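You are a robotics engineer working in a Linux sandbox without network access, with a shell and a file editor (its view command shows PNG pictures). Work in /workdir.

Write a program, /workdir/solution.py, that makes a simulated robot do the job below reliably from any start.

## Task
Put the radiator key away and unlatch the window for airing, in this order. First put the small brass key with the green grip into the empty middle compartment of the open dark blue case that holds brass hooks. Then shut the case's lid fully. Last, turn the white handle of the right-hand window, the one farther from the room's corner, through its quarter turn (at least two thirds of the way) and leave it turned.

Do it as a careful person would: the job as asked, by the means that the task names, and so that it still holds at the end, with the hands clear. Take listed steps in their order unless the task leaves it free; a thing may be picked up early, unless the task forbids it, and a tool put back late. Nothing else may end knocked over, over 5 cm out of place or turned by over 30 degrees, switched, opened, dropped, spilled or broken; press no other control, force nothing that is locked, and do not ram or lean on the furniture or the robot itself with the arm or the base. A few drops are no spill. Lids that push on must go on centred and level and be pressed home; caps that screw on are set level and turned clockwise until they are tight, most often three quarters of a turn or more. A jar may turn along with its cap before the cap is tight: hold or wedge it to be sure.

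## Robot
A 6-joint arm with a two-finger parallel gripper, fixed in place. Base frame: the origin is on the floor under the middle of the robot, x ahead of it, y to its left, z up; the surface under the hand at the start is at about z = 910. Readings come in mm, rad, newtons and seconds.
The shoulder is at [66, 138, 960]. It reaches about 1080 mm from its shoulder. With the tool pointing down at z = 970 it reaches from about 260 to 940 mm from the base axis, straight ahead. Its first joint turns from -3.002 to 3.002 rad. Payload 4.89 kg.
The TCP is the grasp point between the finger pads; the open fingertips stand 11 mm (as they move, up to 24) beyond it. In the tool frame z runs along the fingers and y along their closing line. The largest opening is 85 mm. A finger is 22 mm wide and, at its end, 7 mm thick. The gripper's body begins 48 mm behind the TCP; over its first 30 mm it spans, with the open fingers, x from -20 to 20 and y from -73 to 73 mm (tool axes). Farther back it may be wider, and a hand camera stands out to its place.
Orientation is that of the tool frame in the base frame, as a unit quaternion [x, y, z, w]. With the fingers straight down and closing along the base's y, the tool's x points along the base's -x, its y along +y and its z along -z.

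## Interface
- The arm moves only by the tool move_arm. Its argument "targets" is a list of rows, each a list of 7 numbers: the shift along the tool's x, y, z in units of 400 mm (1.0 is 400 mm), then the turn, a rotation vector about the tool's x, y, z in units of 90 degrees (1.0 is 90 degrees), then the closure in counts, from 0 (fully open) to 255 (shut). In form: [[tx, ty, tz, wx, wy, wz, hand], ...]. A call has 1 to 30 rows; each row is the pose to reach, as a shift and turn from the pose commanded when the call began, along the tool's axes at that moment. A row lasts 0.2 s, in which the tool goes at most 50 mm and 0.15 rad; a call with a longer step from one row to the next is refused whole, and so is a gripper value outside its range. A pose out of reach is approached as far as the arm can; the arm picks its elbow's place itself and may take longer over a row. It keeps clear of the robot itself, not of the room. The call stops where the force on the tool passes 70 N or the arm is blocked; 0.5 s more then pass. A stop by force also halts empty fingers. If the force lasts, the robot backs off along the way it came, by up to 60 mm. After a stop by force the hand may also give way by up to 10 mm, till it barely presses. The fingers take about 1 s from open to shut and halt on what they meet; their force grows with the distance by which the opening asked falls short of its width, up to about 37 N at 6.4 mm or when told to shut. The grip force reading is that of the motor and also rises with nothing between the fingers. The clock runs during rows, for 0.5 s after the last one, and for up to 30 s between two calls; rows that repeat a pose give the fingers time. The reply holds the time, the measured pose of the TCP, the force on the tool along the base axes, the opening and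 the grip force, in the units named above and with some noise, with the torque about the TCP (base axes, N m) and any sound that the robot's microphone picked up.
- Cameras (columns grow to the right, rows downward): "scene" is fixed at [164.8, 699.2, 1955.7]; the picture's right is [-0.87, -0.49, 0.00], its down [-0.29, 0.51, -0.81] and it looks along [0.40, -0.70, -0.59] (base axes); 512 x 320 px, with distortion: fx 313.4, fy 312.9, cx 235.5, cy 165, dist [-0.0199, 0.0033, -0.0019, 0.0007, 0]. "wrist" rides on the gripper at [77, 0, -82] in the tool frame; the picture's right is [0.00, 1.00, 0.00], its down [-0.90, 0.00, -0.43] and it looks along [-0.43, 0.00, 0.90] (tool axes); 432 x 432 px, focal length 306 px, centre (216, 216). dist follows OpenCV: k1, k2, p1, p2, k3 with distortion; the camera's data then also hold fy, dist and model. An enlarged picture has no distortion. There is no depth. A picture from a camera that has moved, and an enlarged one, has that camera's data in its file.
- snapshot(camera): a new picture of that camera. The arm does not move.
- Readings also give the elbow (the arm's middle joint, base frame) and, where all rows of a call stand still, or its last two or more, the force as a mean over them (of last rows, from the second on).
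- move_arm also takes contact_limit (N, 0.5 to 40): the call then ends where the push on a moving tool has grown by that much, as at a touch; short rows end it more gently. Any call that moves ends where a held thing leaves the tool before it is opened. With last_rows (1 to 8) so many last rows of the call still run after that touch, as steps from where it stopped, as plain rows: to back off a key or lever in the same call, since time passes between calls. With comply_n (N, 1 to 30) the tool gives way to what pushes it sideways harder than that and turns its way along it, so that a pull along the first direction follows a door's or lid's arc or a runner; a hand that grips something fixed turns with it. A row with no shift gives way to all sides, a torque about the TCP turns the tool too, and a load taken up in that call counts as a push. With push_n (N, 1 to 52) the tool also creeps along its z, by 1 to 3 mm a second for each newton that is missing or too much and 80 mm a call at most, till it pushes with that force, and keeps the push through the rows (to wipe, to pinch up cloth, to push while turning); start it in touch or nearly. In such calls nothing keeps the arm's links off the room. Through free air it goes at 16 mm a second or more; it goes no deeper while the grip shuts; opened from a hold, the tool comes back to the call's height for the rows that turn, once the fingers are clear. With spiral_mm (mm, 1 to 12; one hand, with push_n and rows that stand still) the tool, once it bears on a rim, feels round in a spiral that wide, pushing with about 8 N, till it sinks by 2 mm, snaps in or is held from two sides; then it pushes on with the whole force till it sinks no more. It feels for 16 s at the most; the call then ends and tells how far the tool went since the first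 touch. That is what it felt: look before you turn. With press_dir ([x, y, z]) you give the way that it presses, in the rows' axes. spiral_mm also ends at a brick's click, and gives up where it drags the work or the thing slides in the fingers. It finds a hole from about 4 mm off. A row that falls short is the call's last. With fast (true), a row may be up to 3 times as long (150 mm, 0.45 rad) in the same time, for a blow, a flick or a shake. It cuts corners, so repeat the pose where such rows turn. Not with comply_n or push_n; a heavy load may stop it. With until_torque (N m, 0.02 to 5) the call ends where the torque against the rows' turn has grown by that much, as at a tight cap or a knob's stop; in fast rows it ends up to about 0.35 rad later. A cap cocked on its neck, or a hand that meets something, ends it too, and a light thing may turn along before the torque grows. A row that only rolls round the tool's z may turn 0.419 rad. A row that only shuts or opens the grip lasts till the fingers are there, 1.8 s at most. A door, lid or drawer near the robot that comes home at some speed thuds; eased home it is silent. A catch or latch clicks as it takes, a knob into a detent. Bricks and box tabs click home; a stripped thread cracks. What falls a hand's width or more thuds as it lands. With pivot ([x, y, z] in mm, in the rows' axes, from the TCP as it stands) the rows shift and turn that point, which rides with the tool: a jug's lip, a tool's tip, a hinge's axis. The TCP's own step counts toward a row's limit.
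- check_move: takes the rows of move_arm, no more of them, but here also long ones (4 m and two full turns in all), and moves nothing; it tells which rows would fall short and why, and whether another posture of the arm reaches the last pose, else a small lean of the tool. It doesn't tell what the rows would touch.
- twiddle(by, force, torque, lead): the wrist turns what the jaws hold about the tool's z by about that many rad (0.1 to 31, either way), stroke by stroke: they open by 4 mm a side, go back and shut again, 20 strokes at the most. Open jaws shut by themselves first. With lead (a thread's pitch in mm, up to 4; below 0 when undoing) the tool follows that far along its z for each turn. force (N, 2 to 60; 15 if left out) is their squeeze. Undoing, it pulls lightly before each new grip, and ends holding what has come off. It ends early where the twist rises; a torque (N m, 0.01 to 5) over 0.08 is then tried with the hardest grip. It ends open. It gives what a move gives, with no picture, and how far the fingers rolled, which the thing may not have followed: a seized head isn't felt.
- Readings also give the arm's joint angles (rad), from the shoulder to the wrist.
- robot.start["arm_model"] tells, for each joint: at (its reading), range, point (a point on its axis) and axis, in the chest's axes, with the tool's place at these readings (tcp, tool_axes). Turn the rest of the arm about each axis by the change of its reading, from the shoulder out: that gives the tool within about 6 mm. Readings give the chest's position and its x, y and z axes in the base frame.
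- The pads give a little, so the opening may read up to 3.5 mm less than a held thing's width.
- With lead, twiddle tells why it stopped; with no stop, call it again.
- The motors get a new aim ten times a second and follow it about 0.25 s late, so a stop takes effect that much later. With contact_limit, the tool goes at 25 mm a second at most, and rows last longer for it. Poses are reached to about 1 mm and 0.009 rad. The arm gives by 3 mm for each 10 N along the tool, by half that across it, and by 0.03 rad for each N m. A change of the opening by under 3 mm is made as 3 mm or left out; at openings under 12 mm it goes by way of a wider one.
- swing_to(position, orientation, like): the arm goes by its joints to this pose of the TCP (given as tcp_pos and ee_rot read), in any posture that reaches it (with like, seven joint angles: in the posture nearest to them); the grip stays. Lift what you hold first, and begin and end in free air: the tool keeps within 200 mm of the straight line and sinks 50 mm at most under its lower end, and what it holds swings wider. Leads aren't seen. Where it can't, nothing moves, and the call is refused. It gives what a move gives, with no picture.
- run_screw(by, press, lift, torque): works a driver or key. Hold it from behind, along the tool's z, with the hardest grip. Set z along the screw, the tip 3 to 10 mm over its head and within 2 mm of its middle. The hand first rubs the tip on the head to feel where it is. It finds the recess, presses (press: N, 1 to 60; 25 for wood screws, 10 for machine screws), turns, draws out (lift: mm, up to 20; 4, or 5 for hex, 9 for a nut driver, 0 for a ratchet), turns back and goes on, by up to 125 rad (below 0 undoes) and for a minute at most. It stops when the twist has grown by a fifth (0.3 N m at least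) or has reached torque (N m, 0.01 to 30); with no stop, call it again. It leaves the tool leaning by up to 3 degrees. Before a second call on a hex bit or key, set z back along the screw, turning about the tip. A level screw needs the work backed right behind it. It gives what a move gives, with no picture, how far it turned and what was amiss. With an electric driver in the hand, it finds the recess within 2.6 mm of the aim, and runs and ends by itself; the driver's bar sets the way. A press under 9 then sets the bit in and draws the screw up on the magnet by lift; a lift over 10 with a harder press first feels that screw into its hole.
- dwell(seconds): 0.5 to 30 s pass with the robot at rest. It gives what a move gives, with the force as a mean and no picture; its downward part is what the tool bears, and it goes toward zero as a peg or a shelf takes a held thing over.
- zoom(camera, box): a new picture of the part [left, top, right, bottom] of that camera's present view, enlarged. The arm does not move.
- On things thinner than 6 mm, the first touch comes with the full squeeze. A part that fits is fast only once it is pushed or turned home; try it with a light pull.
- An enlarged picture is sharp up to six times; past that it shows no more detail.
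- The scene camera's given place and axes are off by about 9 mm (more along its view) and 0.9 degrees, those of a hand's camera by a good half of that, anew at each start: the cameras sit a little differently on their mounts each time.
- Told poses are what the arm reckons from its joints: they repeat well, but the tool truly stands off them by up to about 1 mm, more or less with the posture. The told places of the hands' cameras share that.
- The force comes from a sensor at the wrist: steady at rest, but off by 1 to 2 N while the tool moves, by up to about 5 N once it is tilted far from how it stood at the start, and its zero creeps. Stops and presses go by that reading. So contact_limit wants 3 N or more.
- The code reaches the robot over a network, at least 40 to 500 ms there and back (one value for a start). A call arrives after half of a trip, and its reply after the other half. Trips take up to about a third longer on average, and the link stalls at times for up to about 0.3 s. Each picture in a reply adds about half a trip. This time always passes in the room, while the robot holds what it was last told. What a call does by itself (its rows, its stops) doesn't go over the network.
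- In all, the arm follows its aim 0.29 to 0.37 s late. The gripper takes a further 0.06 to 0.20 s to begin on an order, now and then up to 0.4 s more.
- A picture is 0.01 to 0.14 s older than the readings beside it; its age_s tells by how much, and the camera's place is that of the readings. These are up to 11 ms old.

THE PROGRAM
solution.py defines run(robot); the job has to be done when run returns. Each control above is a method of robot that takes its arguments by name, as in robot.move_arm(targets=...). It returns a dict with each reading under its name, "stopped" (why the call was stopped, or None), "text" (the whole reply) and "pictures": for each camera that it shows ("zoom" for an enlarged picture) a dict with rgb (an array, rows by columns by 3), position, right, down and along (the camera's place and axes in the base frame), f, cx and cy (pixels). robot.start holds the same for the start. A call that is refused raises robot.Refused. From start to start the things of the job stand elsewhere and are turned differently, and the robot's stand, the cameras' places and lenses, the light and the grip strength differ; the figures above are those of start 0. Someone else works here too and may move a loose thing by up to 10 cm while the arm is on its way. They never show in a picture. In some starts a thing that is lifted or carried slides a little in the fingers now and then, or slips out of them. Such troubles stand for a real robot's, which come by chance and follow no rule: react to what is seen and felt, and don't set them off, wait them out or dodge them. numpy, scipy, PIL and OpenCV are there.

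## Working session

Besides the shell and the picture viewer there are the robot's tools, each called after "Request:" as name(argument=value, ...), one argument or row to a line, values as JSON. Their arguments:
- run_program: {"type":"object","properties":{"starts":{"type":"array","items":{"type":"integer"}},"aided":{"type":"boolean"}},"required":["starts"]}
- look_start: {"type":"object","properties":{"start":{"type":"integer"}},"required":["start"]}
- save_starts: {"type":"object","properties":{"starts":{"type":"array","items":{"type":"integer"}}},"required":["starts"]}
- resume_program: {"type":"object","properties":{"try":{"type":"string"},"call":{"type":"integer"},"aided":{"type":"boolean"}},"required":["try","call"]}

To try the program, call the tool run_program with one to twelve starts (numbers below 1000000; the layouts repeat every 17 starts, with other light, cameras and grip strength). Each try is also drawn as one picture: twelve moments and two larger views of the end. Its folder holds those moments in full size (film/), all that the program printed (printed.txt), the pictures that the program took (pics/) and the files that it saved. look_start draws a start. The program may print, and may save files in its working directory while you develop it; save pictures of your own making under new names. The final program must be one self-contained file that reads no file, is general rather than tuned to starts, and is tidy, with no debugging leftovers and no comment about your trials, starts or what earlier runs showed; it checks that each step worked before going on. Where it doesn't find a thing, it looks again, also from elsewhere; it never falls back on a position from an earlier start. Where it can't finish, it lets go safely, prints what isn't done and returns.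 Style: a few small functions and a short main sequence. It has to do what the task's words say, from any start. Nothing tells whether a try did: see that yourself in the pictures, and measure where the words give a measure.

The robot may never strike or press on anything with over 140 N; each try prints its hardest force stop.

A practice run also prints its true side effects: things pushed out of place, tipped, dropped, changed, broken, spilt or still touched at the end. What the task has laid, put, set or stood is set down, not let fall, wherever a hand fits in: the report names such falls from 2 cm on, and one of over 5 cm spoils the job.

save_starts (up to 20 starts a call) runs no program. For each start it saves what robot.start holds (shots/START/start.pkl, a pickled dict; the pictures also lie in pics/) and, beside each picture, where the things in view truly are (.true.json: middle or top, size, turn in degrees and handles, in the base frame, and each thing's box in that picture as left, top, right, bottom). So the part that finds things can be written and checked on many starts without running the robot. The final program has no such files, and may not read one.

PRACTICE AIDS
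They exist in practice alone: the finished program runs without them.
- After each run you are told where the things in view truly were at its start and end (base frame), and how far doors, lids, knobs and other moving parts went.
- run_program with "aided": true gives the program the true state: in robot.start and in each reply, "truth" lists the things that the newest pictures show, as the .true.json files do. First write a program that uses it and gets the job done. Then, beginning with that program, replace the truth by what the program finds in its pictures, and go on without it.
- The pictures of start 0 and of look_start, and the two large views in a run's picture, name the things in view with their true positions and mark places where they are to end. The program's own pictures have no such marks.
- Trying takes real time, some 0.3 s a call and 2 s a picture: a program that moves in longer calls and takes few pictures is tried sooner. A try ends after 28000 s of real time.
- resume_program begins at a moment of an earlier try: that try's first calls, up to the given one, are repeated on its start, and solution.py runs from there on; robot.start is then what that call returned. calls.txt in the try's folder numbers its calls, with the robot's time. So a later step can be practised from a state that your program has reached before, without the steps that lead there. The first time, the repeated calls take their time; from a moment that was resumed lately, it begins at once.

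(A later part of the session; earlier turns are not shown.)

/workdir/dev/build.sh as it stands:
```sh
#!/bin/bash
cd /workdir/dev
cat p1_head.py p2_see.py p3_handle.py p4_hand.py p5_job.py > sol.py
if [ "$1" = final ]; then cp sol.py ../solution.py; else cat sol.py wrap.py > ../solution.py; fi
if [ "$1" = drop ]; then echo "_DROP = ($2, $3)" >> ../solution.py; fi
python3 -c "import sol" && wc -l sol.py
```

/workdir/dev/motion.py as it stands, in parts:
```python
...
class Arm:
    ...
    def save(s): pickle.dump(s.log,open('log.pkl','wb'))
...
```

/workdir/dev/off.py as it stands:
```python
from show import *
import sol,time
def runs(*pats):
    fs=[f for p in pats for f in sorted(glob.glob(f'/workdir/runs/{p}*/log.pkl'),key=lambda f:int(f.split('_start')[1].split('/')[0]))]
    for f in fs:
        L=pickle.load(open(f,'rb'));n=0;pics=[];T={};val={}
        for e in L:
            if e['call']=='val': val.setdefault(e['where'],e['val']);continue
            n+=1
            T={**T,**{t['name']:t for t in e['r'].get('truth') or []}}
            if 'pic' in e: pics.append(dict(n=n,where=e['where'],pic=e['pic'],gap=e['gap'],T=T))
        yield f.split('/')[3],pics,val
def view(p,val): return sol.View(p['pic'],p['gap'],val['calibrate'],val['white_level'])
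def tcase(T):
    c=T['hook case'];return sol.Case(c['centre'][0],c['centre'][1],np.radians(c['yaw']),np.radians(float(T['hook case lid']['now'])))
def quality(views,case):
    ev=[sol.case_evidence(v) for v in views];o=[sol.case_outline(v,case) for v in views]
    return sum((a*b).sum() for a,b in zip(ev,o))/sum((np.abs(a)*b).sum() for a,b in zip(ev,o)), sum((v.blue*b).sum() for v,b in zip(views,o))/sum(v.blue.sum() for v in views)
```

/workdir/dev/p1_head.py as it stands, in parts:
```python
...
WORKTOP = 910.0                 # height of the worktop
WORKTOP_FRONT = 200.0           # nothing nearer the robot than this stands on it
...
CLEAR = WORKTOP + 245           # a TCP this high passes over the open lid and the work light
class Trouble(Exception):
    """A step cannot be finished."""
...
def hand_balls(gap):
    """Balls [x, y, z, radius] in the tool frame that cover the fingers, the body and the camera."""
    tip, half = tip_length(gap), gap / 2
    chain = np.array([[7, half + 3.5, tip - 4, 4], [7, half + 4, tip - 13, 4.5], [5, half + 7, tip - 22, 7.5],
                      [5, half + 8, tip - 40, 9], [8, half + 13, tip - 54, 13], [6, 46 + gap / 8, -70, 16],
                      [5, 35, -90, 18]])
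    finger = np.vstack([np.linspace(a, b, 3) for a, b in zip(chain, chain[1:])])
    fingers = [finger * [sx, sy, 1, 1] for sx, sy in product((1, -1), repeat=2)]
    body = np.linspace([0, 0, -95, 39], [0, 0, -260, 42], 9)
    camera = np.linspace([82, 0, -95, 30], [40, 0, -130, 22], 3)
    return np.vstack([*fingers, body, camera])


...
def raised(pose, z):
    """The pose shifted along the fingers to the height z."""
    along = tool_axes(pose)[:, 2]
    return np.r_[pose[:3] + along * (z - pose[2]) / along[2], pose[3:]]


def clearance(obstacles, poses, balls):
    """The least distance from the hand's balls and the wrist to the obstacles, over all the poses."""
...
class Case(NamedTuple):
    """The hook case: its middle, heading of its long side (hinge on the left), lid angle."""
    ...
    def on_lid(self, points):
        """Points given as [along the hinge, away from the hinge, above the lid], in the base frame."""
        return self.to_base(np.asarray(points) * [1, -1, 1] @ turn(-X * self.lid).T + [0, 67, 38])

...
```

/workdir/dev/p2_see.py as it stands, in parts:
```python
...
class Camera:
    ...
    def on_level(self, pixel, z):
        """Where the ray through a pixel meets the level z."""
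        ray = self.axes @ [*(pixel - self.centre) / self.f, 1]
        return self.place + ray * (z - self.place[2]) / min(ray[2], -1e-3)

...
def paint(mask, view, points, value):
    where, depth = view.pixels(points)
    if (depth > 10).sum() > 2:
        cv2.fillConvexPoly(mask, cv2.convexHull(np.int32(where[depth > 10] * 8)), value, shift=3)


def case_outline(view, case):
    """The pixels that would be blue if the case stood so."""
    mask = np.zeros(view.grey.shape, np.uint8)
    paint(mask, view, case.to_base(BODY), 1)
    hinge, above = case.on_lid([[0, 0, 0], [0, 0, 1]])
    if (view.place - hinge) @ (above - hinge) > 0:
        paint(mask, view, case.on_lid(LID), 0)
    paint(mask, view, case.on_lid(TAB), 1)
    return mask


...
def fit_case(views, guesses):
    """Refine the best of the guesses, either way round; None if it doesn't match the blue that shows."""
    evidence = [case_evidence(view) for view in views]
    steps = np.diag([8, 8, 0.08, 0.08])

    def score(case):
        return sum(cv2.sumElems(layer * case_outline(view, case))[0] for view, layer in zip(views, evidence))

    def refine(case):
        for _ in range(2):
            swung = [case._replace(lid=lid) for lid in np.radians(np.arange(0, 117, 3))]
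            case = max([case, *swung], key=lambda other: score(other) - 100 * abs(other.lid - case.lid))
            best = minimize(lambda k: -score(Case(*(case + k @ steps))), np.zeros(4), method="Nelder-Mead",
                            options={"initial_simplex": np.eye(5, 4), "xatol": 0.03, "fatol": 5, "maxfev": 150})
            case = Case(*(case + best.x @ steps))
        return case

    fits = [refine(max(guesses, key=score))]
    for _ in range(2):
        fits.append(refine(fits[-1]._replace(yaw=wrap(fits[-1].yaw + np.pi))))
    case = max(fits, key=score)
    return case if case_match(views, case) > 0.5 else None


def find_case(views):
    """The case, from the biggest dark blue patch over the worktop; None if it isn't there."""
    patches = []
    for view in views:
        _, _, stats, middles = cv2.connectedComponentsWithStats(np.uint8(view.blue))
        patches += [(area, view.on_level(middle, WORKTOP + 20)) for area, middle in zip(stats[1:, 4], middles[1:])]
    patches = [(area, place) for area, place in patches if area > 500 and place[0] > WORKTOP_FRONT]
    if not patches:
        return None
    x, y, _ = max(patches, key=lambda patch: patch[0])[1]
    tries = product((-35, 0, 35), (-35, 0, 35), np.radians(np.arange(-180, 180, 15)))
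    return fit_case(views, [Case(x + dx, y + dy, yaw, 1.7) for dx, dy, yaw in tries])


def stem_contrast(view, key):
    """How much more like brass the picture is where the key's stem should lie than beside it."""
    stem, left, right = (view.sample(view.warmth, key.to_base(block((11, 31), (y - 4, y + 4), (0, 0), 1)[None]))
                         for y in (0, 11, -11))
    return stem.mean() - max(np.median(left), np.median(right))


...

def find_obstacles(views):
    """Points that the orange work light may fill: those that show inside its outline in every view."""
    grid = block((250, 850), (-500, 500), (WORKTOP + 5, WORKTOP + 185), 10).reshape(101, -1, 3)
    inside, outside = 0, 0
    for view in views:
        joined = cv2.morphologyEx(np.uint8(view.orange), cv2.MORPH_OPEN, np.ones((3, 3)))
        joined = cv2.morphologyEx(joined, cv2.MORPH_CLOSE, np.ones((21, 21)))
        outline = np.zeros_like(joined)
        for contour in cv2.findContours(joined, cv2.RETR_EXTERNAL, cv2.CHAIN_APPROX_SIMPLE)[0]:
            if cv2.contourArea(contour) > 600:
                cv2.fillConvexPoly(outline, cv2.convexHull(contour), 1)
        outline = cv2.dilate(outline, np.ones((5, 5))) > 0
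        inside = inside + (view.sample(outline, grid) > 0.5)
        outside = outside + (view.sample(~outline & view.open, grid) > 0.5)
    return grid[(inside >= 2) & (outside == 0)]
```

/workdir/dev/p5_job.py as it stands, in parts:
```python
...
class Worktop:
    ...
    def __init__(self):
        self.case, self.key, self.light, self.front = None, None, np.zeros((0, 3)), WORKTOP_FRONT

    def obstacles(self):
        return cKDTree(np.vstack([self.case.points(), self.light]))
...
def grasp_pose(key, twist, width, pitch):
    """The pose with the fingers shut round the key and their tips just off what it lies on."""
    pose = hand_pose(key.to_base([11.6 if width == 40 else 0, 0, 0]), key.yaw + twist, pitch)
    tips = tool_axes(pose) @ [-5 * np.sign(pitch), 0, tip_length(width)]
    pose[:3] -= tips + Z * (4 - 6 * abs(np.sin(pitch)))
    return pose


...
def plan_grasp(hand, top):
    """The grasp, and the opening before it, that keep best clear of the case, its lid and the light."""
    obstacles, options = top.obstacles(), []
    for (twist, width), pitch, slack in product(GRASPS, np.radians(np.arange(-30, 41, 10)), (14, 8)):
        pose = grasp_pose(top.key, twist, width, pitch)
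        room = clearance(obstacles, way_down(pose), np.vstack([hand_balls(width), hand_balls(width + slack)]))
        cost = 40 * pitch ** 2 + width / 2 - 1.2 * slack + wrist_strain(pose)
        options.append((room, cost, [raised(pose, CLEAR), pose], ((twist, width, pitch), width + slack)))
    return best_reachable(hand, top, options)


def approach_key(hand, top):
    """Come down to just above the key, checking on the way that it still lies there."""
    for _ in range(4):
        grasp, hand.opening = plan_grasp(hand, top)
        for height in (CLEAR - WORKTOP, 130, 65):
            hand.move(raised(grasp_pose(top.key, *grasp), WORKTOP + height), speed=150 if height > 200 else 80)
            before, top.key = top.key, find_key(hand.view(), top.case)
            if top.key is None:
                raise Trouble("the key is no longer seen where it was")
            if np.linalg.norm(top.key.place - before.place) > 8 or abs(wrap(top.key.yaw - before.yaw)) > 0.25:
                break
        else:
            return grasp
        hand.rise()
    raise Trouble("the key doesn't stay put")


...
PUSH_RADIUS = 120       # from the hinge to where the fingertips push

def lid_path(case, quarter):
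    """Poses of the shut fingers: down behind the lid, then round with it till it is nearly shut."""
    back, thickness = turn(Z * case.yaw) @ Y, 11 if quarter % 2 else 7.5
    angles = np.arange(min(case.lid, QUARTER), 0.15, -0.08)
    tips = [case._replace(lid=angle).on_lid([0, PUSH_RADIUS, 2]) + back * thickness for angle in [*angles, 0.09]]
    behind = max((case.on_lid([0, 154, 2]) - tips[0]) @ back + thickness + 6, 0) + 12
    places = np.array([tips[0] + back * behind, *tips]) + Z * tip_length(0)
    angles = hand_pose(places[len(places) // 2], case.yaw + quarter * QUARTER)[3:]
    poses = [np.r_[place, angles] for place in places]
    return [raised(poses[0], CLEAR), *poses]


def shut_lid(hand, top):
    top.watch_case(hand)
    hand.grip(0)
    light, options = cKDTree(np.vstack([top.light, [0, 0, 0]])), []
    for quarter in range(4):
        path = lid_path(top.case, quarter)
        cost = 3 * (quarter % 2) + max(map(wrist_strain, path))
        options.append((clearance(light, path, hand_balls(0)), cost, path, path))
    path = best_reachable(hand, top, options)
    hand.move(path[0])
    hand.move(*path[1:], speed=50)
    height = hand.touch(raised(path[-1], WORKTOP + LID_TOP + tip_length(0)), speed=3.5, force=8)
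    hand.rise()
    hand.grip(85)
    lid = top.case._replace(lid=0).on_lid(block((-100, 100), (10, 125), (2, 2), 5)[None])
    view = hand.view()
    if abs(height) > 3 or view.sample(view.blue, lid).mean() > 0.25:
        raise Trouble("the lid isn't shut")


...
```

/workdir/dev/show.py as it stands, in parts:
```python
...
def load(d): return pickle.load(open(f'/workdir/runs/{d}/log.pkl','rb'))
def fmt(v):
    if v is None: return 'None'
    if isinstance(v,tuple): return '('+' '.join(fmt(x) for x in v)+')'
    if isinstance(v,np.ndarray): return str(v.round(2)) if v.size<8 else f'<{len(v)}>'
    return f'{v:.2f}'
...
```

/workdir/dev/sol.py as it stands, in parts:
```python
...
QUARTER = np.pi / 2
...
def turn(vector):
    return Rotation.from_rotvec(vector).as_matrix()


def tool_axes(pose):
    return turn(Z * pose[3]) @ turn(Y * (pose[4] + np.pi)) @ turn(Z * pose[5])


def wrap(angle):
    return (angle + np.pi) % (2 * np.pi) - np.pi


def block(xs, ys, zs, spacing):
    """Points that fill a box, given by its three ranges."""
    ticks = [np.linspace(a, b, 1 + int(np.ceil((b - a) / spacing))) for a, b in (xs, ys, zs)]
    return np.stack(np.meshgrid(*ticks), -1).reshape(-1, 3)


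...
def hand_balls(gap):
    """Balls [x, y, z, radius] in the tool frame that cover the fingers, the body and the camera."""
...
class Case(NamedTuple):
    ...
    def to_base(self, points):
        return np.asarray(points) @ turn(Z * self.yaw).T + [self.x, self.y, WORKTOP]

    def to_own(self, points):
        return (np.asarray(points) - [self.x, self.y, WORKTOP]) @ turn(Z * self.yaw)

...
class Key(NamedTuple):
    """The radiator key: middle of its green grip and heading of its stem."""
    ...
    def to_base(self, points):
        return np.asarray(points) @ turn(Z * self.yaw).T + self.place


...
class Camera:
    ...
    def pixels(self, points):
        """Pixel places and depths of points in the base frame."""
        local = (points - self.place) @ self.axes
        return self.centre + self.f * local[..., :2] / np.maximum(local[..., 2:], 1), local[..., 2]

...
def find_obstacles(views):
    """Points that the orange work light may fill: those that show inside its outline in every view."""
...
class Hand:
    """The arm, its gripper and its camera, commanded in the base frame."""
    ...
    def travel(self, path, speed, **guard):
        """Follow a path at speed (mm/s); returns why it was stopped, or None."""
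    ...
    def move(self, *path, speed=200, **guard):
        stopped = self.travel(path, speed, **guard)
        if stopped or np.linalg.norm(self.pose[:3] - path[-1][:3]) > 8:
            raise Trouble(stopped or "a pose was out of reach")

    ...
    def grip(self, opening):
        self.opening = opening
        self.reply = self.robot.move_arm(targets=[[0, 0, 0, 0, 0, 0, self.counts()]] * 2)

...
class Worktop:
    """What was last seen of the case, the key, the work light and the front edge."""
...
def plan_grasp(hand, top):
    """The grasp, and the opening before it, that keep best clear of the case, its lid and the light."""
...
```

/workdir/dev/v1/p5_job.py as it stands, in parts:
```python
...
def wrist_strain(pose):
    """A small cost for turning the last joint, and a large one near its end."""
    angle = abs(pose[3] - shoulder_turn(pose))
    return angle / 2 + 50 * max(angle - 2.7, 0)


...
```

View /tmp/m.png

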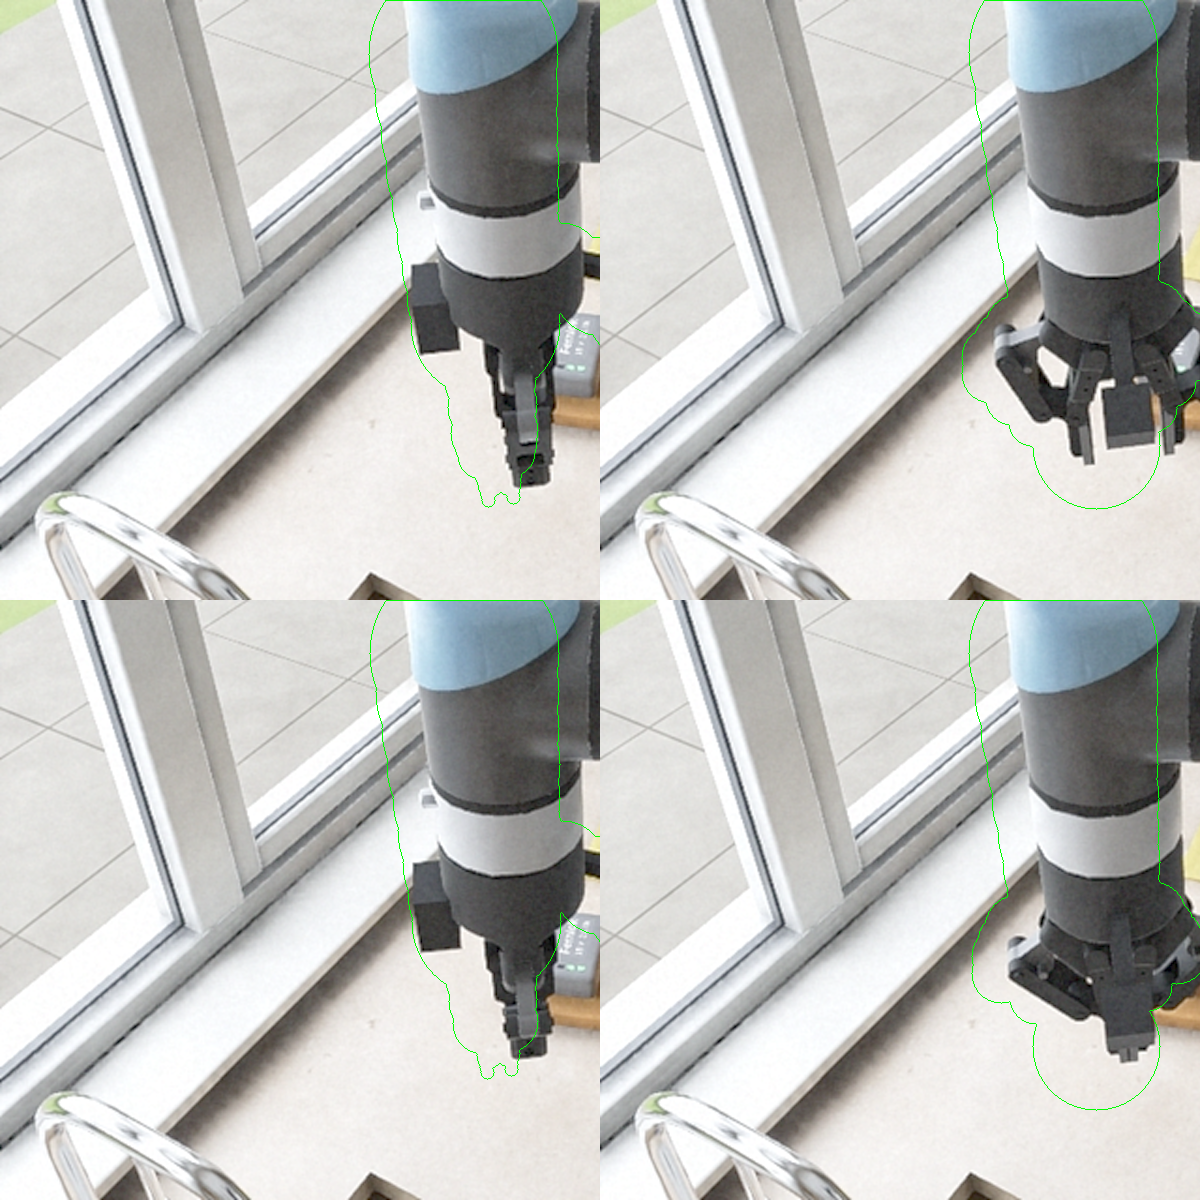

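```bash
cd /workdir/dev; cat sol.py > ../solution.py; cat >> ../solution.py <<'E'


def run(robot):
    import pickle
    hand = Hand(robot); out = []
    sc = robot.start['pictures']['scene']
    place = np.array([480, 200, 1330.])
    d = place + [0, 0, 60] - sc['position']; az = np.arctan2(d[1], d[0]); el = np.arctan2(-d[2], np.hypot(d[0], d[1]))
    for gap, roll in ((40, 0), (40, -QUARTER), (0, -QUARTER), (0, -np.pi), (46, -np.pi), (85, -np.pi)):
        hand.opening = gap
        pose = np.r_[place, az, el, roll]
        hand.move(pose); hand.grip(gap)
        l = (place - 100 * tool_axes(pose)[:, 2] - sc['position']) @ np.column_stack([sc['right'], sc['down'], sc['along']])
        u, v = sc['cx'] + sc['f'] * l[0] / l[2], sc['cy'] + sc['f'] * l[1] / l[2]
        u, v = int(np.clip(u, 75, 430)), int(np.clip(v, 75, 244))
        r = robot.zoom(camera='scene', box=[u - 60, v - 60, u + 60, v + 60])
        out.append((hand.pose.copy(), hand.gap, r['pictures']['zoom']))
    pickle.dump(out, open('hand.pkl', 'wb'))
E
```

```text
(no output)
```

Request:
run_program(
  starts=[0],
  aided=true,
)

```text
start 0: the program ran to its end; ended at 23 s after 18 calls; force stops 0; side effects: none; picture: runs/018_start0/film.png
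truly, at the start (base frame, mm): radiator key middle [355.0, 67.0, 915.0], turned -5.0 degrees; hook case middle [434.0, -80.0, 928.0], turned 5.0 degrees; hook case lid middle [427.0, -1.0, 1016.0], turned to 100.0 degrees (shut 0.0, open 115.0); second window handle middle [1018.0, 32.0, 1448.0], turned to 0.0 degrees (shut 0.0, open 90.0); cup hook middle [504.0, -53.0, 917.0], turned 6.0 degrees; work light middle [662.0, -96.0, 995.0], turned -70.0 degrees; cup hook middle [508.0, -93.0, 917.0], turned 3.0 degrees; battery pack middle [688.0, -86.0, 953.0], turned -70.0 degrees; cup hook middle [364.0, -87.0, 917.0], turned 5.0 degrees; cup hook middle [366.0, -119.0, 917.0], turned 7.0 degrees
truly, at the end (base frame, mm): radiator key middle [355.0, 67.0, 915.0], turned -5.0 degrees; hook case middle [434.0, -80.0, 928.0], turned 5.0 degrees; hook case lid middle [427.0, -1.0, 1016.0], turned to 100.0 degrees (shut 0.0, open 115.0); second window handle middle [1018.0, 32.0, 1448.0], turned to 0.0 degrees (shut 0.0, open 90.0)
truly, parts that move: hook case lid turns from 0 (shut) to 115 (open) degrees: 100 at the start, 100 to 100 on the way, 100 at the end; second window handle turns from 0 (shut) to 90 (open) degrees: 0 at the start, 0 to 0 on the way, 0 at the end; work light switch turns from -7 (shut) to 7 (open) degrees: -7 at the start, -7 to -7 on the way, -7 at the end
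```

```bash
cd /workdir/dev; rm -f /tmp/m.png; cat > t15.py <<'E'
import pickle,cv2,numpy as np,sol
from PIL import Image
out=pickle.load(open('../runs/018_start0/hand.pkl','rb'));ims=[]
OFF=np.array(eval(__import__('sys').argv[1]))
for pose,gap,p in out:
    A=np.column_stack([p['right'],p['down'],p['along']]);T=sol.tool_axes(pose);pos=np.array(p['position'])
    ax=0 if abs(T[:,0]@A[:,0])>0.7 else 1
    u,z=np.meshgrid(np.arange(-110,110,.5),np.arange(-230,40,.5))
    P=pose[:3]+u[...,None]*T[:,ax]+z[...,None]*T[:,2]
    l=(P-pos)@A;uv=(np.array([p['cx'],p['cy']])+p['f']*(l[...,:2]/l[...,2:]+OFF)).astype(np.float32)
    im=cv2.remap(p['rgb'],uv[...,0],uv[...,1],cv2.INTER_CUBIC);im=np.uint8(255*(im/255.)**0.6)
    m=np.zeros(im.shape[:2],np.uint8)
    for b in sol.hand_balls(gap): cv2.circle(m,(int(2*(b[ax]+110)),int(2*(b[2]+230))),int(2*b[3]),1,-1)
    cv2.drawContours(im,cv2.findContours(m,cv2.RETR_LIST,cv2.CHAIN_APPROX_NONE)[0],-1,(0,255,0),1)
    for k in range(-100,101,20):
        for j in range(-220,21,20): cv2.circle(im,(2*(k+110),2*(j+230)),1+(k==0 or j%100==0),(255,0,0),-1)
    cv2.putText(im,f'{"xy"[ax]} gap {gap:.0f}',(5,20),0,.6,(255,0,0),2)
    ims.append(im)
Image.fromarray(np.vstack([np.hstack(ims[:3]),np.hstack(ims[3:])])).save('/tmp/m.png')
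E
python3 t15.py "[0.016,-0.006]"; ls /tmp/m.png
```

```text
/tmp/m.png
```

View /tmp/m.png

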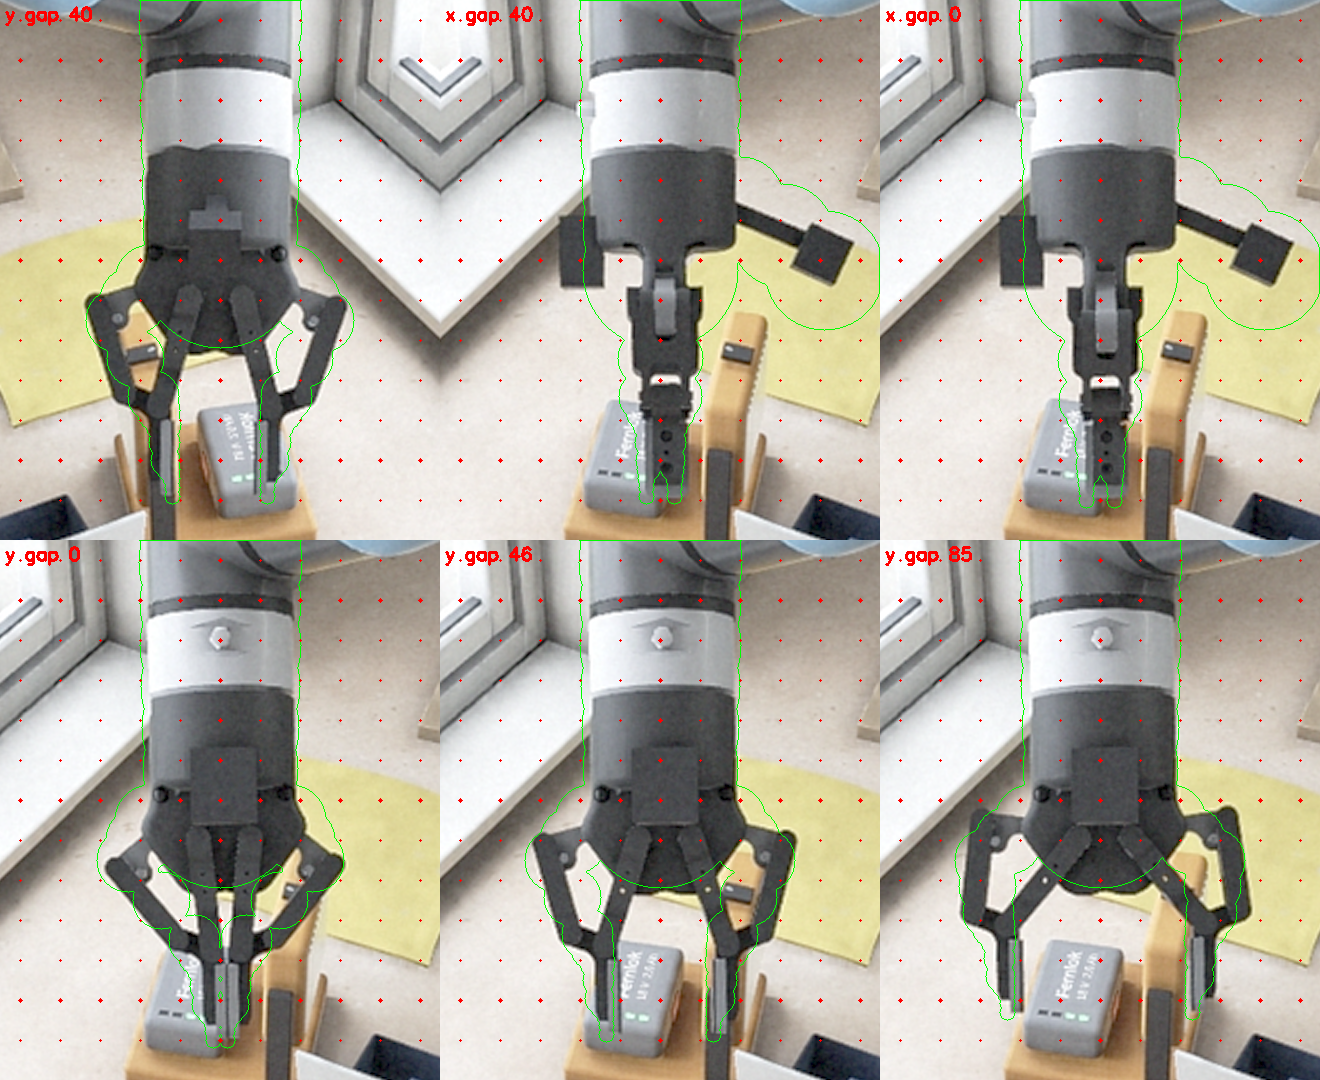

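```bash
cd /workdir/dev; python3 - <<'E'
def sub(f,a,b,n=1):
    s=open(f).read(); assert s.count(a)==n,(f,a,s.count(a)); open(f,'w').write(s.replace(a,b))
sub('p1_head.py','''    return np.vstack([*fingers, body, camera])''','''    box = [[-44, y, z, 13] for y, z in product((-8, 8), (-92, -112))]
    return np.vstack([*fingers, body, camera, box])''')
sub('p1_head.py','that cover the fingers, the body and the camera."""','that cover the fingers, the body and what is fixed to it."""')
sub('p5_job.py','''        self.case, self.key, self.light, self.front = None, None, np.zeros((0, 3)), WORKTOP_FRONT
''','''        self.case, self.key, self.light, self.front = None, None, np.zeros((0, 3)), WORKTOP_FRONT
        self.blocked_grasps = []
''')
sub('p5_job.py','''        cost = 40 * pitch ** 2 + width / 2 - 1.2 * slack + wrist_strain(pose)
''','''        cost = 40 * pitch ** 2 + width / 2 - 1.2 * slack + wrist_strain(pose)
        cost += 30 * top.blocked_grasps.count((twist, width, pitch))
''')
sub('p5_job.py','''        for height in (CLEAR - WORKTOP, 130, 65):
            hand.move(raised(grasp_pose(top.key, *grasp), WORKTOP + height), speed=150 if height > 200 else 80)
''','''        hand.move(raised(grasp_pose(top.key, *grasp), CLEAR), speed=150)
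        for height in (CLEAR - 10, WORKTOP + 130, WORKTOP + 65):
            if hand.travel([raised(grasp_pose(top.key, *grasp), height)], 50, contact_limit=8):
                top.blocked_grasps.append(grasp)
                raise Trouble("the hand met something on its way down")
''')
sub('p5_job.py','''def lid_path(case, quarter):''','''def lid_path(case, quarter, along):''')
sub('p5_job.py','''on_lid([0, PUSH_RADIUS, 2])''','''on_lid([along, PUSH_RADIUS, 2])''')
sub('p5_job.py','''    for quarter in range(4):
        path = lid_path(top.case, quarter)
        cost = 3 * (quarter % 2) + max(map(wrist_strain, path))
''','''    for quarter, along in product(range(4), (0, -45, 45, -80, 80)):
        path = lid_path(top.case, quarter, along)
        cost = 3 * (quarter % 2) + abs(along) / 10 + max(map(wrist_strain, path))
''')
sub('p5_job.py','''    hand.move(*path[1:], speed=50)
''','''    hand.move(*path[1:], speed=50, contact_limit=15)
''')
E
./build.sh; cat > t13.py <<'E'
from off import *
from scipy.spatial import cKDTree
from itertools import product
seen={}
for f in sorted(glob.glob('/workdir/runs/01[0-6]*/log.pkl'),key=lambda f:int(f.split('_start')[1].split('/')[0])%17):
    L=pickle.load(open(f,'rb'));light=case=None;lay=int(f.split('_start')[1].split('/')[0])%17
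    for e in L:
        if e['call']=='val' and e['where']=='find_obstacles': light=e['val']
        if e['call']=='val' and e['where']=='fit_case' and e['val'] is not None and e['val'][3]>1: case=sol.Case(*e['val'])
    t=cKDTree(light);r=[[round(sol.clearance(t,sol.lid_path(case,q,a),sol.hand_balls(0))) for q in range(4)] for a in (0,-45,45,-80,80)]
    if max(r[0])<25: print(f.split('/')[3],lay,len(light),r)
E
python3 t13.py
```

```text
851 sol.py
010_start6 6 2354 [[3, 1, 3, 1], [-4, -2, -4, -2], [31, 30, 31, 30], [23, 21, 23, 21], [52, 49, 52, 49]]
012_start1009 6 2299 [[2, 0, 2, 0], [-4, -4, -4, -4], [26, 24, 26, 24], [19, 17, 19, 17], [50, 47, 50, 47]]
013_start6 6 2350 [[3, 1, 3, 1], [1, -1, 1, -1], [31, 29, 31, 29], [24, 22, 24, 22], [52, 49, 52, 49]]
016_start2012 6 2147 [[-5, -4, -5, -4], [9, 4, 9, 4], [8, 6, 8, 6], [5, 3, 5, 3], [30, 27, 30, 27]]
014_start2003 14 2666 [[4, 2, 4, 2], [4, 2, 4, 2], [24, 22, 24, 22], [17, 15, 17, 15], [41, 39, 41, 39]]
015_start2003 14 2603 [[5, 3, 5, 3], [4, 2, 4, 2], [24, 21, 24, 21], [17, 15, 17, 15], [43, 40, 43, 40]]
011_start14 14 2354 [[11, 10, 11, 10], [3, 1, 3, 1], [27, 23, 27, 23], [17, 14, 17, 14], [45, 43, 45, 43]]
012_start1000 14 2498 [[9, 7, 9, 7], [4, 4, 4, 4], [22, 20, 22, 20], [16, 14, 16, 14], [43, 41, 43, 41]]
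```

```bash
cd /workdir/dev; nproc; cat > t16.py <<'E'
from off import *
from multiprocessing import Pool
import collections
class H:
    def reaches(s,*p): return True
def layouts():
    o={}
    for f in sorted(glob.glob('/workdir/runs/01[0-5]*/log.pkl')):
        L=pickle.load(open(f,'rb'));lay=int(f.split('_start')[1].split('/')[0])%17;T={};light=None
        for e in L:
            if e['call']=='val':
                if e['where']=='find_obstacles': light=e['val'];break
            else: T={**{t['name']:t for t in e['r'].get('truth') or []},**T}
        o[lay]=(T,light)
    return o
def one(a):
    lay,T,light,seed=a;rng=np.random.default_rng(seed);case=tcase(T);top=sol.Worktop();top.case,top.light=case,light;top.front=225 if lay==16 else 275
    k=T['radiator key'];wl=T['work light']
    while True:
        d=rng.uniform(30,100)*(seed%40>0);a=rng.uniform(0,6.283);yaw=np.radians(k['yaw'])+rng.uniform(-.6,.6)*(seed%40>0)
        c=np.array(k['centre'])+[d*np.cos(a),d*np.sin(a),0];key=sol.Key(c-sol.turn(sol.Z*yaw)@[11,0,0],yaw)
        P=key.to_base(sol.block((-9,31),(-16,16),(0,0),5))
        if seed%40==0: break
        if (np.abs(case.to_own(P)[:,:2])<[115,70]).all(1).any(): continue
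        if (np.abs((P-wl['centre'])@sol.turn(sol.Z*np.radians(wl['yaw'])))[:,:2]<[75,77]).all(1).any(): continue
        if P[:,0].min()<top.front+5: continue
        break
    try: g=sol.plan_grasp(H(),top)
    except sol.NoRoom: g=None
    return lay,seed%40==0,case.to_own(c).round()[:2],round(np.degrees(sol.wrap(yaw-case.yaw))),((c-wl['centre'])@sol.turn(sol.Z*np.radians(wl['yaw'])))[:2].round(),g
if __name__=='__main__':
    O=layouts();jobs=[(l,*O[l],l*40+i) for l in sorted(O) for i in range(int(sys.argv[1]))]
    R=Pool().map(one,jobs);pickle.dump(R,open('/tmp/mc.pkl','wb'))
    print('nominal',[(r[0],fmt(r[-1])) for r in R if r[1]])
    print('no room',sum(r[-1] is None for r in R),'of',len(R),collections.Counter(r[0] for r in R if r[-1] is None))
    for r in R:
        if r[-1] is None: print(r[0],r[2:5])
E
time OMP_NUM_THREADS=1 python3 t16.py 25
```

```text
2multiprocessing.pool.RemoteTraceback: 
"""
Traceback (most recent call last):
  File "/workdir/dev/t16.py", line 28, in one
    try: g=sol.plan_grasp(H(),top)
           ~~~~~~~~~~~~~~^^^^^^^^^
  File "/workdir/dev/sol.py", line 614, in plan_grasp
    pose = grasp_pose(top.key, twist, width, pitch)
  File "/workdir/dev/sol.py", line 600, in grasp_pose
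    pose = hand_pose(key.to_base([11.6 if width == 40 else 0, 0, 0]), key.yaw + twist, pitch)
                     ^^^^^^^^^^^
AttributeError: 'NoneType' object has no attribute 'to_base'
"""

The above exception was the direct cause of the following exception:

Traceback (most recent call last):
  File "/workdir/dev/t16.py", line 33, in <module>
    R=Pool().map(one,jobs);pickle.dump(R,open('/tmp/mc.pkl','wb'))
AttributeError: 'NoneType' object has no attribute 'to_base'

real	0m2.663s
user	0m1.501s
sys	0m1.121s
```

```bash
cd /workdir/dev; sed -i 's/    try: g=sol.plan_grasp/    top.key=key\n    try: g=sol.plan_grasp/' t16.py; time OMP_NUM_THREADS=1 python3 t16.py 25
```

```text
nominal [(0, '((-1.57 40.00 -0.17) 54.00)'), (1, '((3.14 32.00 0.00) 46.00)'), (2, '((0.00 32.00 0.00) 46.00)'), (3, '((3.14 32.00 0.00) 46.00)'), (4, '((3.14 32.00 0.00) 46.00)'), (5, '((0.00 32.00 0.35) 46.00)'), (6, '((-1.57 40.00 0.00) 54.00)'), (7, '((-1.57 40.00 -0.35) 54.00)'), (8, '((3.14 32.00 0.35) 46.00)'), (9, '((0.00 32.00 0.00) 46.00)'), (10, '((1.57 40.00 -0.35) 54.00)'), (11, '((0.00 32.00 0.00) 46.00)'), (12, '((0.00 32.00 0.00) 46.00)'), (13, '((3.14 32.00 0.00) 46.00)'), (14, '((0.00 32.00 0.00) 46.00)'), (15, '((3.14 32.00 0.00) 46.00)'), (16, '((0.00 32.00 0.00) 46.00)')]
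no room 6 of 425 Counter({7: 3, 10: 2, 2: 1})
2 (array([-165.,  -25.]), 99, array([ -53., -110.]))
7 (array([150.,  41.]), -64, array([ -97., -132.]))
7 (array([155.,  21.]), -4, array([ -76., -128.]))
7 (array([200.,  44.]), -43, array([-98., -82.]))
10 (array([-99., 114.]), -88, array([ -54., -203.]))
10 (array([-100.,  113.]), -53, array([ -55., -204.]))
real	3m47.626s
user	7m17.067s
sys	0m0.658s
```

```bash
cd /workdir/dev; cat > t17.py <<'E'
from off import *
import cv2
from PIL import Image
from scipy.spatial import cKDTree
PARTS=dict(base=((-70,70),(-72,72),(0,14)),head=((-60,60),(-69,-39),(50,170)),b1=((-70,-62),(-66,-42),(14,115)),b2=((62,70),(-66,-42),(14,115)),batt=((-52,52),(-10,65),(18,68)),sw=((-8,8),(-66,-42),(170,180)))
def world(T,P):
    w=T['work light'];return np.asarray(P)@sol.turn(sol.Z*np.radians(w['yaw'])).T+[*w['centre'][:2],910]
if sys.argv[1]=='show':
    ims=[]
    for name,pics,val in runs('015_start2000','015_start2004'):
        row=[]
        for p in pics[:4]:
            v=view(p,val);im=cv2.resize(p['pic']['rgb'],None,fx=3,fy=3,interpolation=cv2.INTER_CUBIC)
            for k,b in PARTS.items():
                C=sol.block(*b,1000);uv=(3*(v.pixels(world(pics[0]['T'],C))[0]+.5)-.5).round().astype(int)
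                for i in range(8):
                    for j in range(i):
                        if (C[i]!=C[j]).sum()==1: cv2.line(im,uv[i].tolist(),uv[j].tolist(),(0,0,255) if k[0]!='b' or k=='base' else (255,0,0),1)
            c=(3*v.pixels(world(pics[0]['T'],[0,-20,80]))[0]).astype(int);x0,y0=np.clip(c-200,0,1296-400);row.append(im[y0:y0+400,x0:x0+400])
        ims.append(np.hstack(row))
    Image.fromarray(np.vstack(ims)).save('/tmp/m.png')
else:
    for name,pics,val in runs(*sys.argv[1:]):
        pts=sol.find_obstacles([view(p,val) for p in pics[:4]]);t=cKDTree(pts)
        T={**pics[4]['T'],**pics[0]['T']};allp=np.vstack([world(T,sol.block(*b,4)) for b in PARTS.values()]);over=cKDTree(allp).query(pts)[0]
        print(name,int(name.split('start')[1])%17,len(pts),{k:round(t.query(world(T,sol.block(*b,4)))[0].max()) for k,b in PARTS.items()})
E
rm -f /tmp/m.png; python3 t17.py show; ls /tmp/m.png
```

```text
/tmp/m.png
```

View /tmp/m.png

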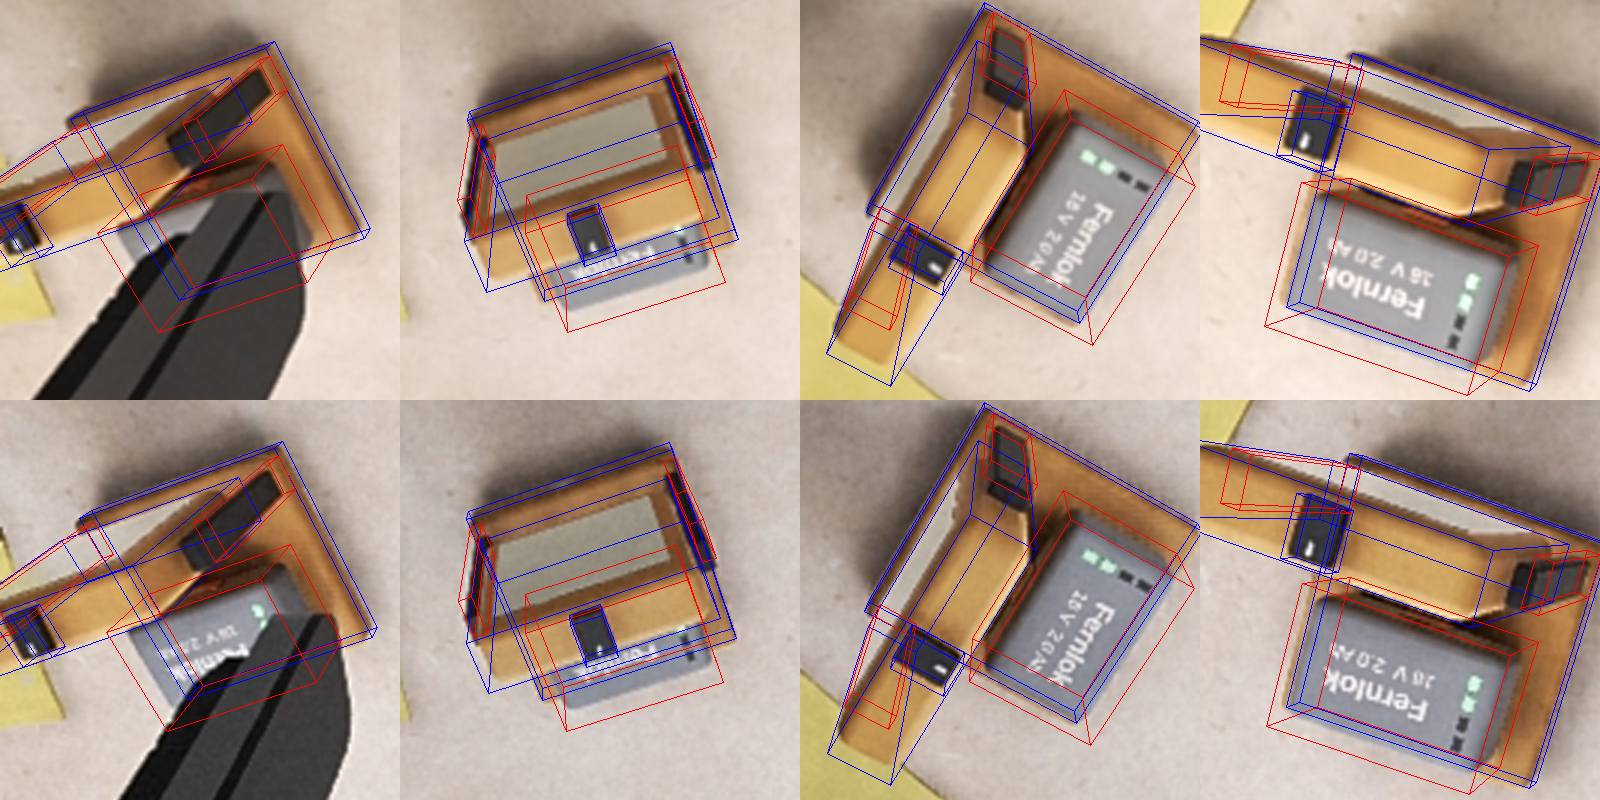

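```bash
cd /workdir/dev; python3 t17.py 010 011 015 016
```

```text
010_start1 1 2381 {'base': 45, 'head': 22, 'b1': 9, 'b2': 16, 'batt': 53, 'sw': 16}
010_start2 2 2045 {'base': 54, 'head': 23, 'b1': 13, 'b2': 24, 'batt': 56, 'sw': 9}
010_start3 3 2428 {'base': 25, 'head': 17, 'b1': 10, 'b2': 11, 'batt': 42, 'sw': 13}
010_start4 4 2523 {'base': 25, 'head': 17, 'b1': 10, 'b2': 12, 'batt': 44, 'sw': 9}
010_start5 5 2451 {'base': 45, 'head': 22, 'b1': 8, 'b2': 15, 'batt': 53, 'sw': 8}
010_start6 6 2354 {'base': 44, 'head': 15, 'b1': 27, 'b2': 12, 'batt': 52, 'sw': 10}
010_start7 7 2486 {'base': 44, 'head': 18, 'b1': 8, 'b2': 16, 'batt': 47, 'sw': 8}
010_start8 8 2581 {'base': 34, 'head': 16, 'b1': 10, 'b2': 16, 'batt': 43, 'sw': 8}
011_start9 9 2418 {'base': 34, 'head': 18, 'b1': 10, 'b2': 16, 'batt': 45, 'sw': 9}
011_start10 10 2538 {'base': 44, 'head': 17, 'b1': 10, 'b2': 12, 'batt': 52, 'sw': 8}
011_start11 11 2455 {'base': 44, 'head': 22, 'b1': 8, 'b2': 16, 'batt': 53, 'sw': 8}
011_start12 12 2570 {'base': 44, 'head': 12, 'b1': 9, 'b2': 15, 'batt': 49, 'sw': 8}
011_start13 13 2548 {'base': 31, 'head': 16, 'b1': 12, 'b2': 17, 'batt': 45, 'sw': 8}
011_start14 14 2354 {'base': 34, 'head': 22, 'b1': 11, 'b2': 15, 'batt': 47, 'sw': 13}
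011_start15 15 2371 {'base': 44, 'head': 22, 'b1': 10, 'b2': 8, 'batt': 53, 'sw': 8}
011_start16 16 2337 {'base': 35, 'head': 12, 'b1': 10, 'b2': 10, 'batt': 47, 'sw': 8}
015_start2000 11 2545 {'base': 44, 'head': 11, 'b1': 9, 'b2': 8, 'batt': 53, 'sw': 13}
015_start2001 12 2417 {'base': 45, 'head': 18, 'b1': 8, 'b2': 16, 'batt': 53, 'sw': 8}
015_start2002 13 2402 {'base': 35, 'head': 18, 'b1': 12, 'b2': 22, 'batt': 53, 'sw': 15}
015_start2003 14 2572 {'base': 27, 'head': 17, 'b1': 10, 'b2': 10, 'batt': 39, 'sw': 9}
015_start2004 15 2584 {'base': 44, 'head': 10, 'b1': 9, 'b2': 15, 'batt': 47, 'sw': 8}
015_start2005 16 2341 {'base': 35, 'head': 12, 'b1': 10, 'b2': 9, 'batt': 47, 'sw': 8}
015_start2006 0 2555 {'base': 44, 'head': 12, 'b1': 8, 'b2': 16, 'batt': 49, 'sw': 8}
015_start2007 1 2315 {'base': 44, 'head': 18, 'b1': 9, 'b2': 16, 'batt': 52, 'sw': 11}
016_start2005 16 2158 {'base': 52, 'head': 22, 'b1': 38, 'b2': 12, 'batt': 60, 'sw': 16}
016_start2011 5 2812 {'base': 10, 'head': 11, 'b1': 10, 'b2': 10, 'batt': 32, 'sw': 9}
016_start2012 6 1995 {'base': 68, 'head': 41, 'b1': 36, 'b2': 59, 'batt': 31, 'sw': 8}
016_start2013 7 2787 {'base': 10, 'head': 17, 'b1': 10, 'b2': 15, 'batt': 32, 'sw': 9}
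016_start2015 9 2770 {'base': 49, 'head': 22, 'b1': 8, 'b2': 15, 'batt': 52, 'sw': 16}
016_start2022 16 2330 {'base': 39, 'head': 23, 'b1': 31, 'b2': 16, 'batt': 57, 'sw': 9}
```

```bash
cd /workdir/dev; mkdir -p v3; cp p*.py v3/; python3 - <<'E'
s=open('p2_see.py').read()
def sub(a,b,n=1):
    global s
    assert s.count(a)==n,(a,s.count(a)); s=s.replace(a,b)
sub('''def case_outline(view, case):''','''def climb(score, start, steps):
    """The values near start that score highest."""
    options = {"initial_simplex": np.eye(len(steps) + 1, len(steps)), "xatol": 0.03, "fatol": 5, "maxfev": 150}
    best = minimize(lambda k: -score(start + k * steps), np.zeros(len(steps)), method="Nelder-Mead", options=options)
    return start + best.x * steps


def first_guesses(views, masks, height):
    """Places and headings [x, y, yaw] round the biggest patch in the masks; none if there is no such patch."""
    patches = []
    for view, mask in zip(views, masks):
        _, _, stats, middles = cv2.connectedComponentsWithStats(np.uint8(mask))
        places = [view.on_level(middle, WORKTOP + height) for middle in middles[1:]]
        patches += [(area, x, y) for area, (x, y, _) in zip(stats[1:, 4], places) if area > 500 and x > WORKTOP_FRONT]
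    shifts = list(product((-35, 0, 35), (-35, 0, 35), np.radians(np.arange(-180, 180, 15))))
    return np.add(shifts, [*max(patches)[1:], 0]) if patches else []


def case_outline(view, case):''')
sub('''    steps = np.diag([8, 8, 0.08, 0.08])

''','''
''')
sub('''            best = minimize(lambda k: -score(Case(*(case + k @ steps))), np.zeros(4), method="Nelder-Mead",
                            options={"initial_simplex": np.eye(5, 4), "xatol": 0.03, "fatol": 5, "maxfev": 150})
            case = Case(*(case + best.x @ steps))
''','''            case = Case(*climb(lambda values: score(Case(*values)), case, [8, 8, 0.08, 0.08]))
''')
a=s.index('    patches = []\n    for view in views:\n');b=s.index('def stem_contrast')
s=s[:a]+'''    guesses = [Case(*guess, lid=1.7) for guess in first_guesses(views, [view.blue for view in views], 20)]
    return fit_case(views, guesses) if guesses else None


'''+s[b:]
a=s.index('def find_obstacles')
s=s[:a]+'''# The work light's foot, battery and head, as boxes in its own frame.
LIGHT = [((-70, 70), (-72, 72), (0, 14)), ((-48, 48), (-8, 60), (14, 66)), ((-66, 66), (-68, -40), (14, 173))]


def find_light(views):
    """Points that fill the orange work light; none if it isn't there."""
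    pale = [view.open & ~view.brass & (view.grey > 0.6) for view in views]
    evidence = [np.float32(view.orange) - np.float32(mask) / 2 for view, mask in zip(views, pale)]
    corners = [block(*box, 200) for box in LIGHT]

    def placed(points, stand):
        return points @ turn(Z * stand[2]).T + [stand[0], stand[1], WORKTOP]

    def score(stand):
        total = 0
        for view, layer in zip(views, evidence):
            outline = np.zeros(layer.shape, np.uint8)
            for points, orange in zip(corners, (1, 0, 1)):
                paint(outline, view, placed(points, stand), orange)
            total += cv2.sumElems(layer * outline)[0]
        return total

    guesses = sorted(first_guesses(views, [view.orange for view in views], 60), key=score)
    if not guesses:
        return np.zeros((0, 3))
    stand = max((climb(score, guess, [10, 10, 0.1]) for guess in guesses[-4:]), key=score)
    return placed(np.vstack([block(*box, 6) for box in LIGHT]), stand)


'''
open('p2_see.py','w').write(s)
s=open('p5_job.py').read(); sub('find_obstacles','find_light'); open('p5_job.py','w').write(s)
s=open('wrap.py').read(); sub('find_obstacles','find_light'); open('wrap.py','w').write(s)
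E
./build.sh; cat > t18.py <<'E'
from off import *
from multiprocessing import Pool
def one(a):
    name,pics,val=a;V=[view(p,val) for p in pics[:4]];t=time.time()
    pts=sol.find_light(V);t=time.time()-t;w={**pics[4]['T'],**pics[0]['T']}['work light']
    own=np.vstack([sol.block(*b,6) for b in sol.LIGHT]);tr=own@sol.turn(sol.Z*np.radians(w['yaw'])).T+[*w['centre'][:2],910]
    c=sol.find_case(V);tc=tcase(pics[0]['T'])
    return name[:3]+name[9:],round(np.linalg.norm(pts-tr,axis=1).max()),round(np.abs(c.to_base(sol.BODY)-tc.to_base(sol.BODY)).max()),round(t,1)
if __name__=='__main__':
    print(Pool(2).map(one,list(runs(*sys.argv[1:]))))
E
OMP_NUM_THREADS=1 python3 t18.py 010 011 012 015 016
```

```text
870 sol.py
[('0101', 6, 3, 1.5), ('0102', 6, 2, 1.3), ('0103', 5, 3, 0.9), ('0104', 5, 5, 0.8), ('0105', 4, 2, 0.8), ('0106', 11, 2, 0.7), ('0107', 7, 3, 1.5), ('0108', 7, 4, 1.0), ('0119', 6, 2, 0.9), ('01110', 5, 4, 0.9), ('01111', 6, 4, 0.9), ('01112', 5, 3, 0.9), ('01113', 6, 3, 0.9), ('01114', 6, 1, 0.9), ('01115', 8, 7, 1.0), ('01116', 3, 3, 0.9), ('0121000', 5, 1, 0.9), ('0121001', 5, 3, 0.9), ('0121002', 6, 3, 0.8), ('0121003', 6, 1, 0.9), ('0121004', 8, 2, 0.8), ('0121005', 5, 5, 0.8), ('0121006', 6, 3, 1.0), ('0121007', 7, 4, 1.0), ('0121008', 9, 2, 1.1), ('0121009', 5, 2, 0.8), ('0121010', 5, 3, 0.9), ('0121011', 3, 3, 0.8), ('0152000', 7, 4, 0.9), ('0152001', 3, 4, 0.9), ('0152002', 7, 2, 0.9), ('0152003', 5, 2, 1.1), ('0152004', 5, 3, 0.9), ('0152005', 5, 2, 0.8), ('0152006', 8, 3, 0.9), ('0152007', 6, 1, 0.8), ('0162005', 2, 3, 0.8), ('0162011', 6, 3, 0.8), ('0162012', 5, 3, 0.8), ('0162013', 6, 3, 0.8), ('0162015', 11, 2, 0.9), ('0162022', 4, 3, 0.9)]
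```

```bash
cd /workdir/dev; cat > t18.py <<'E'
from off import *
from multiprocessing import Pool
def one(a):
    name,pics,val=a;V=[view(p,val) for p in pics[:4]]
    pts=sol.find_light(V);w={**pics[4]['T'],**pics[0]['T']}['work light']
    own=np.vstack([sol.block(*b,6) for b in sol.LIGHT]);e=(pts-[*w['centre'][:2],910])@sol.turn(sol.Z*np.radians(w['yaw']))
    A=np.linalg.lstsq(np.c_[own[:,:2],np.ones(len(own))],e[:,:2],rcond=None)[0]
    return A[2,0],A[2,1],np.degrees(np.arctan2(A[0,1],A[0,0]))
if __name__=='__main__':
    R=np.array(Pool(2).map(one,list(runs(*sys.argv[1:]))));print(R.mean(0),R.std(0),np.abs(R).max(0))
E
OMP_NUM_THREADS=1 python3 t18.py 010 011 012 015 016
```

```text
[ 0.56 -0.32 -1.1 ] [1.87 3.   1.31] [4.84 5.47 4.22]
```

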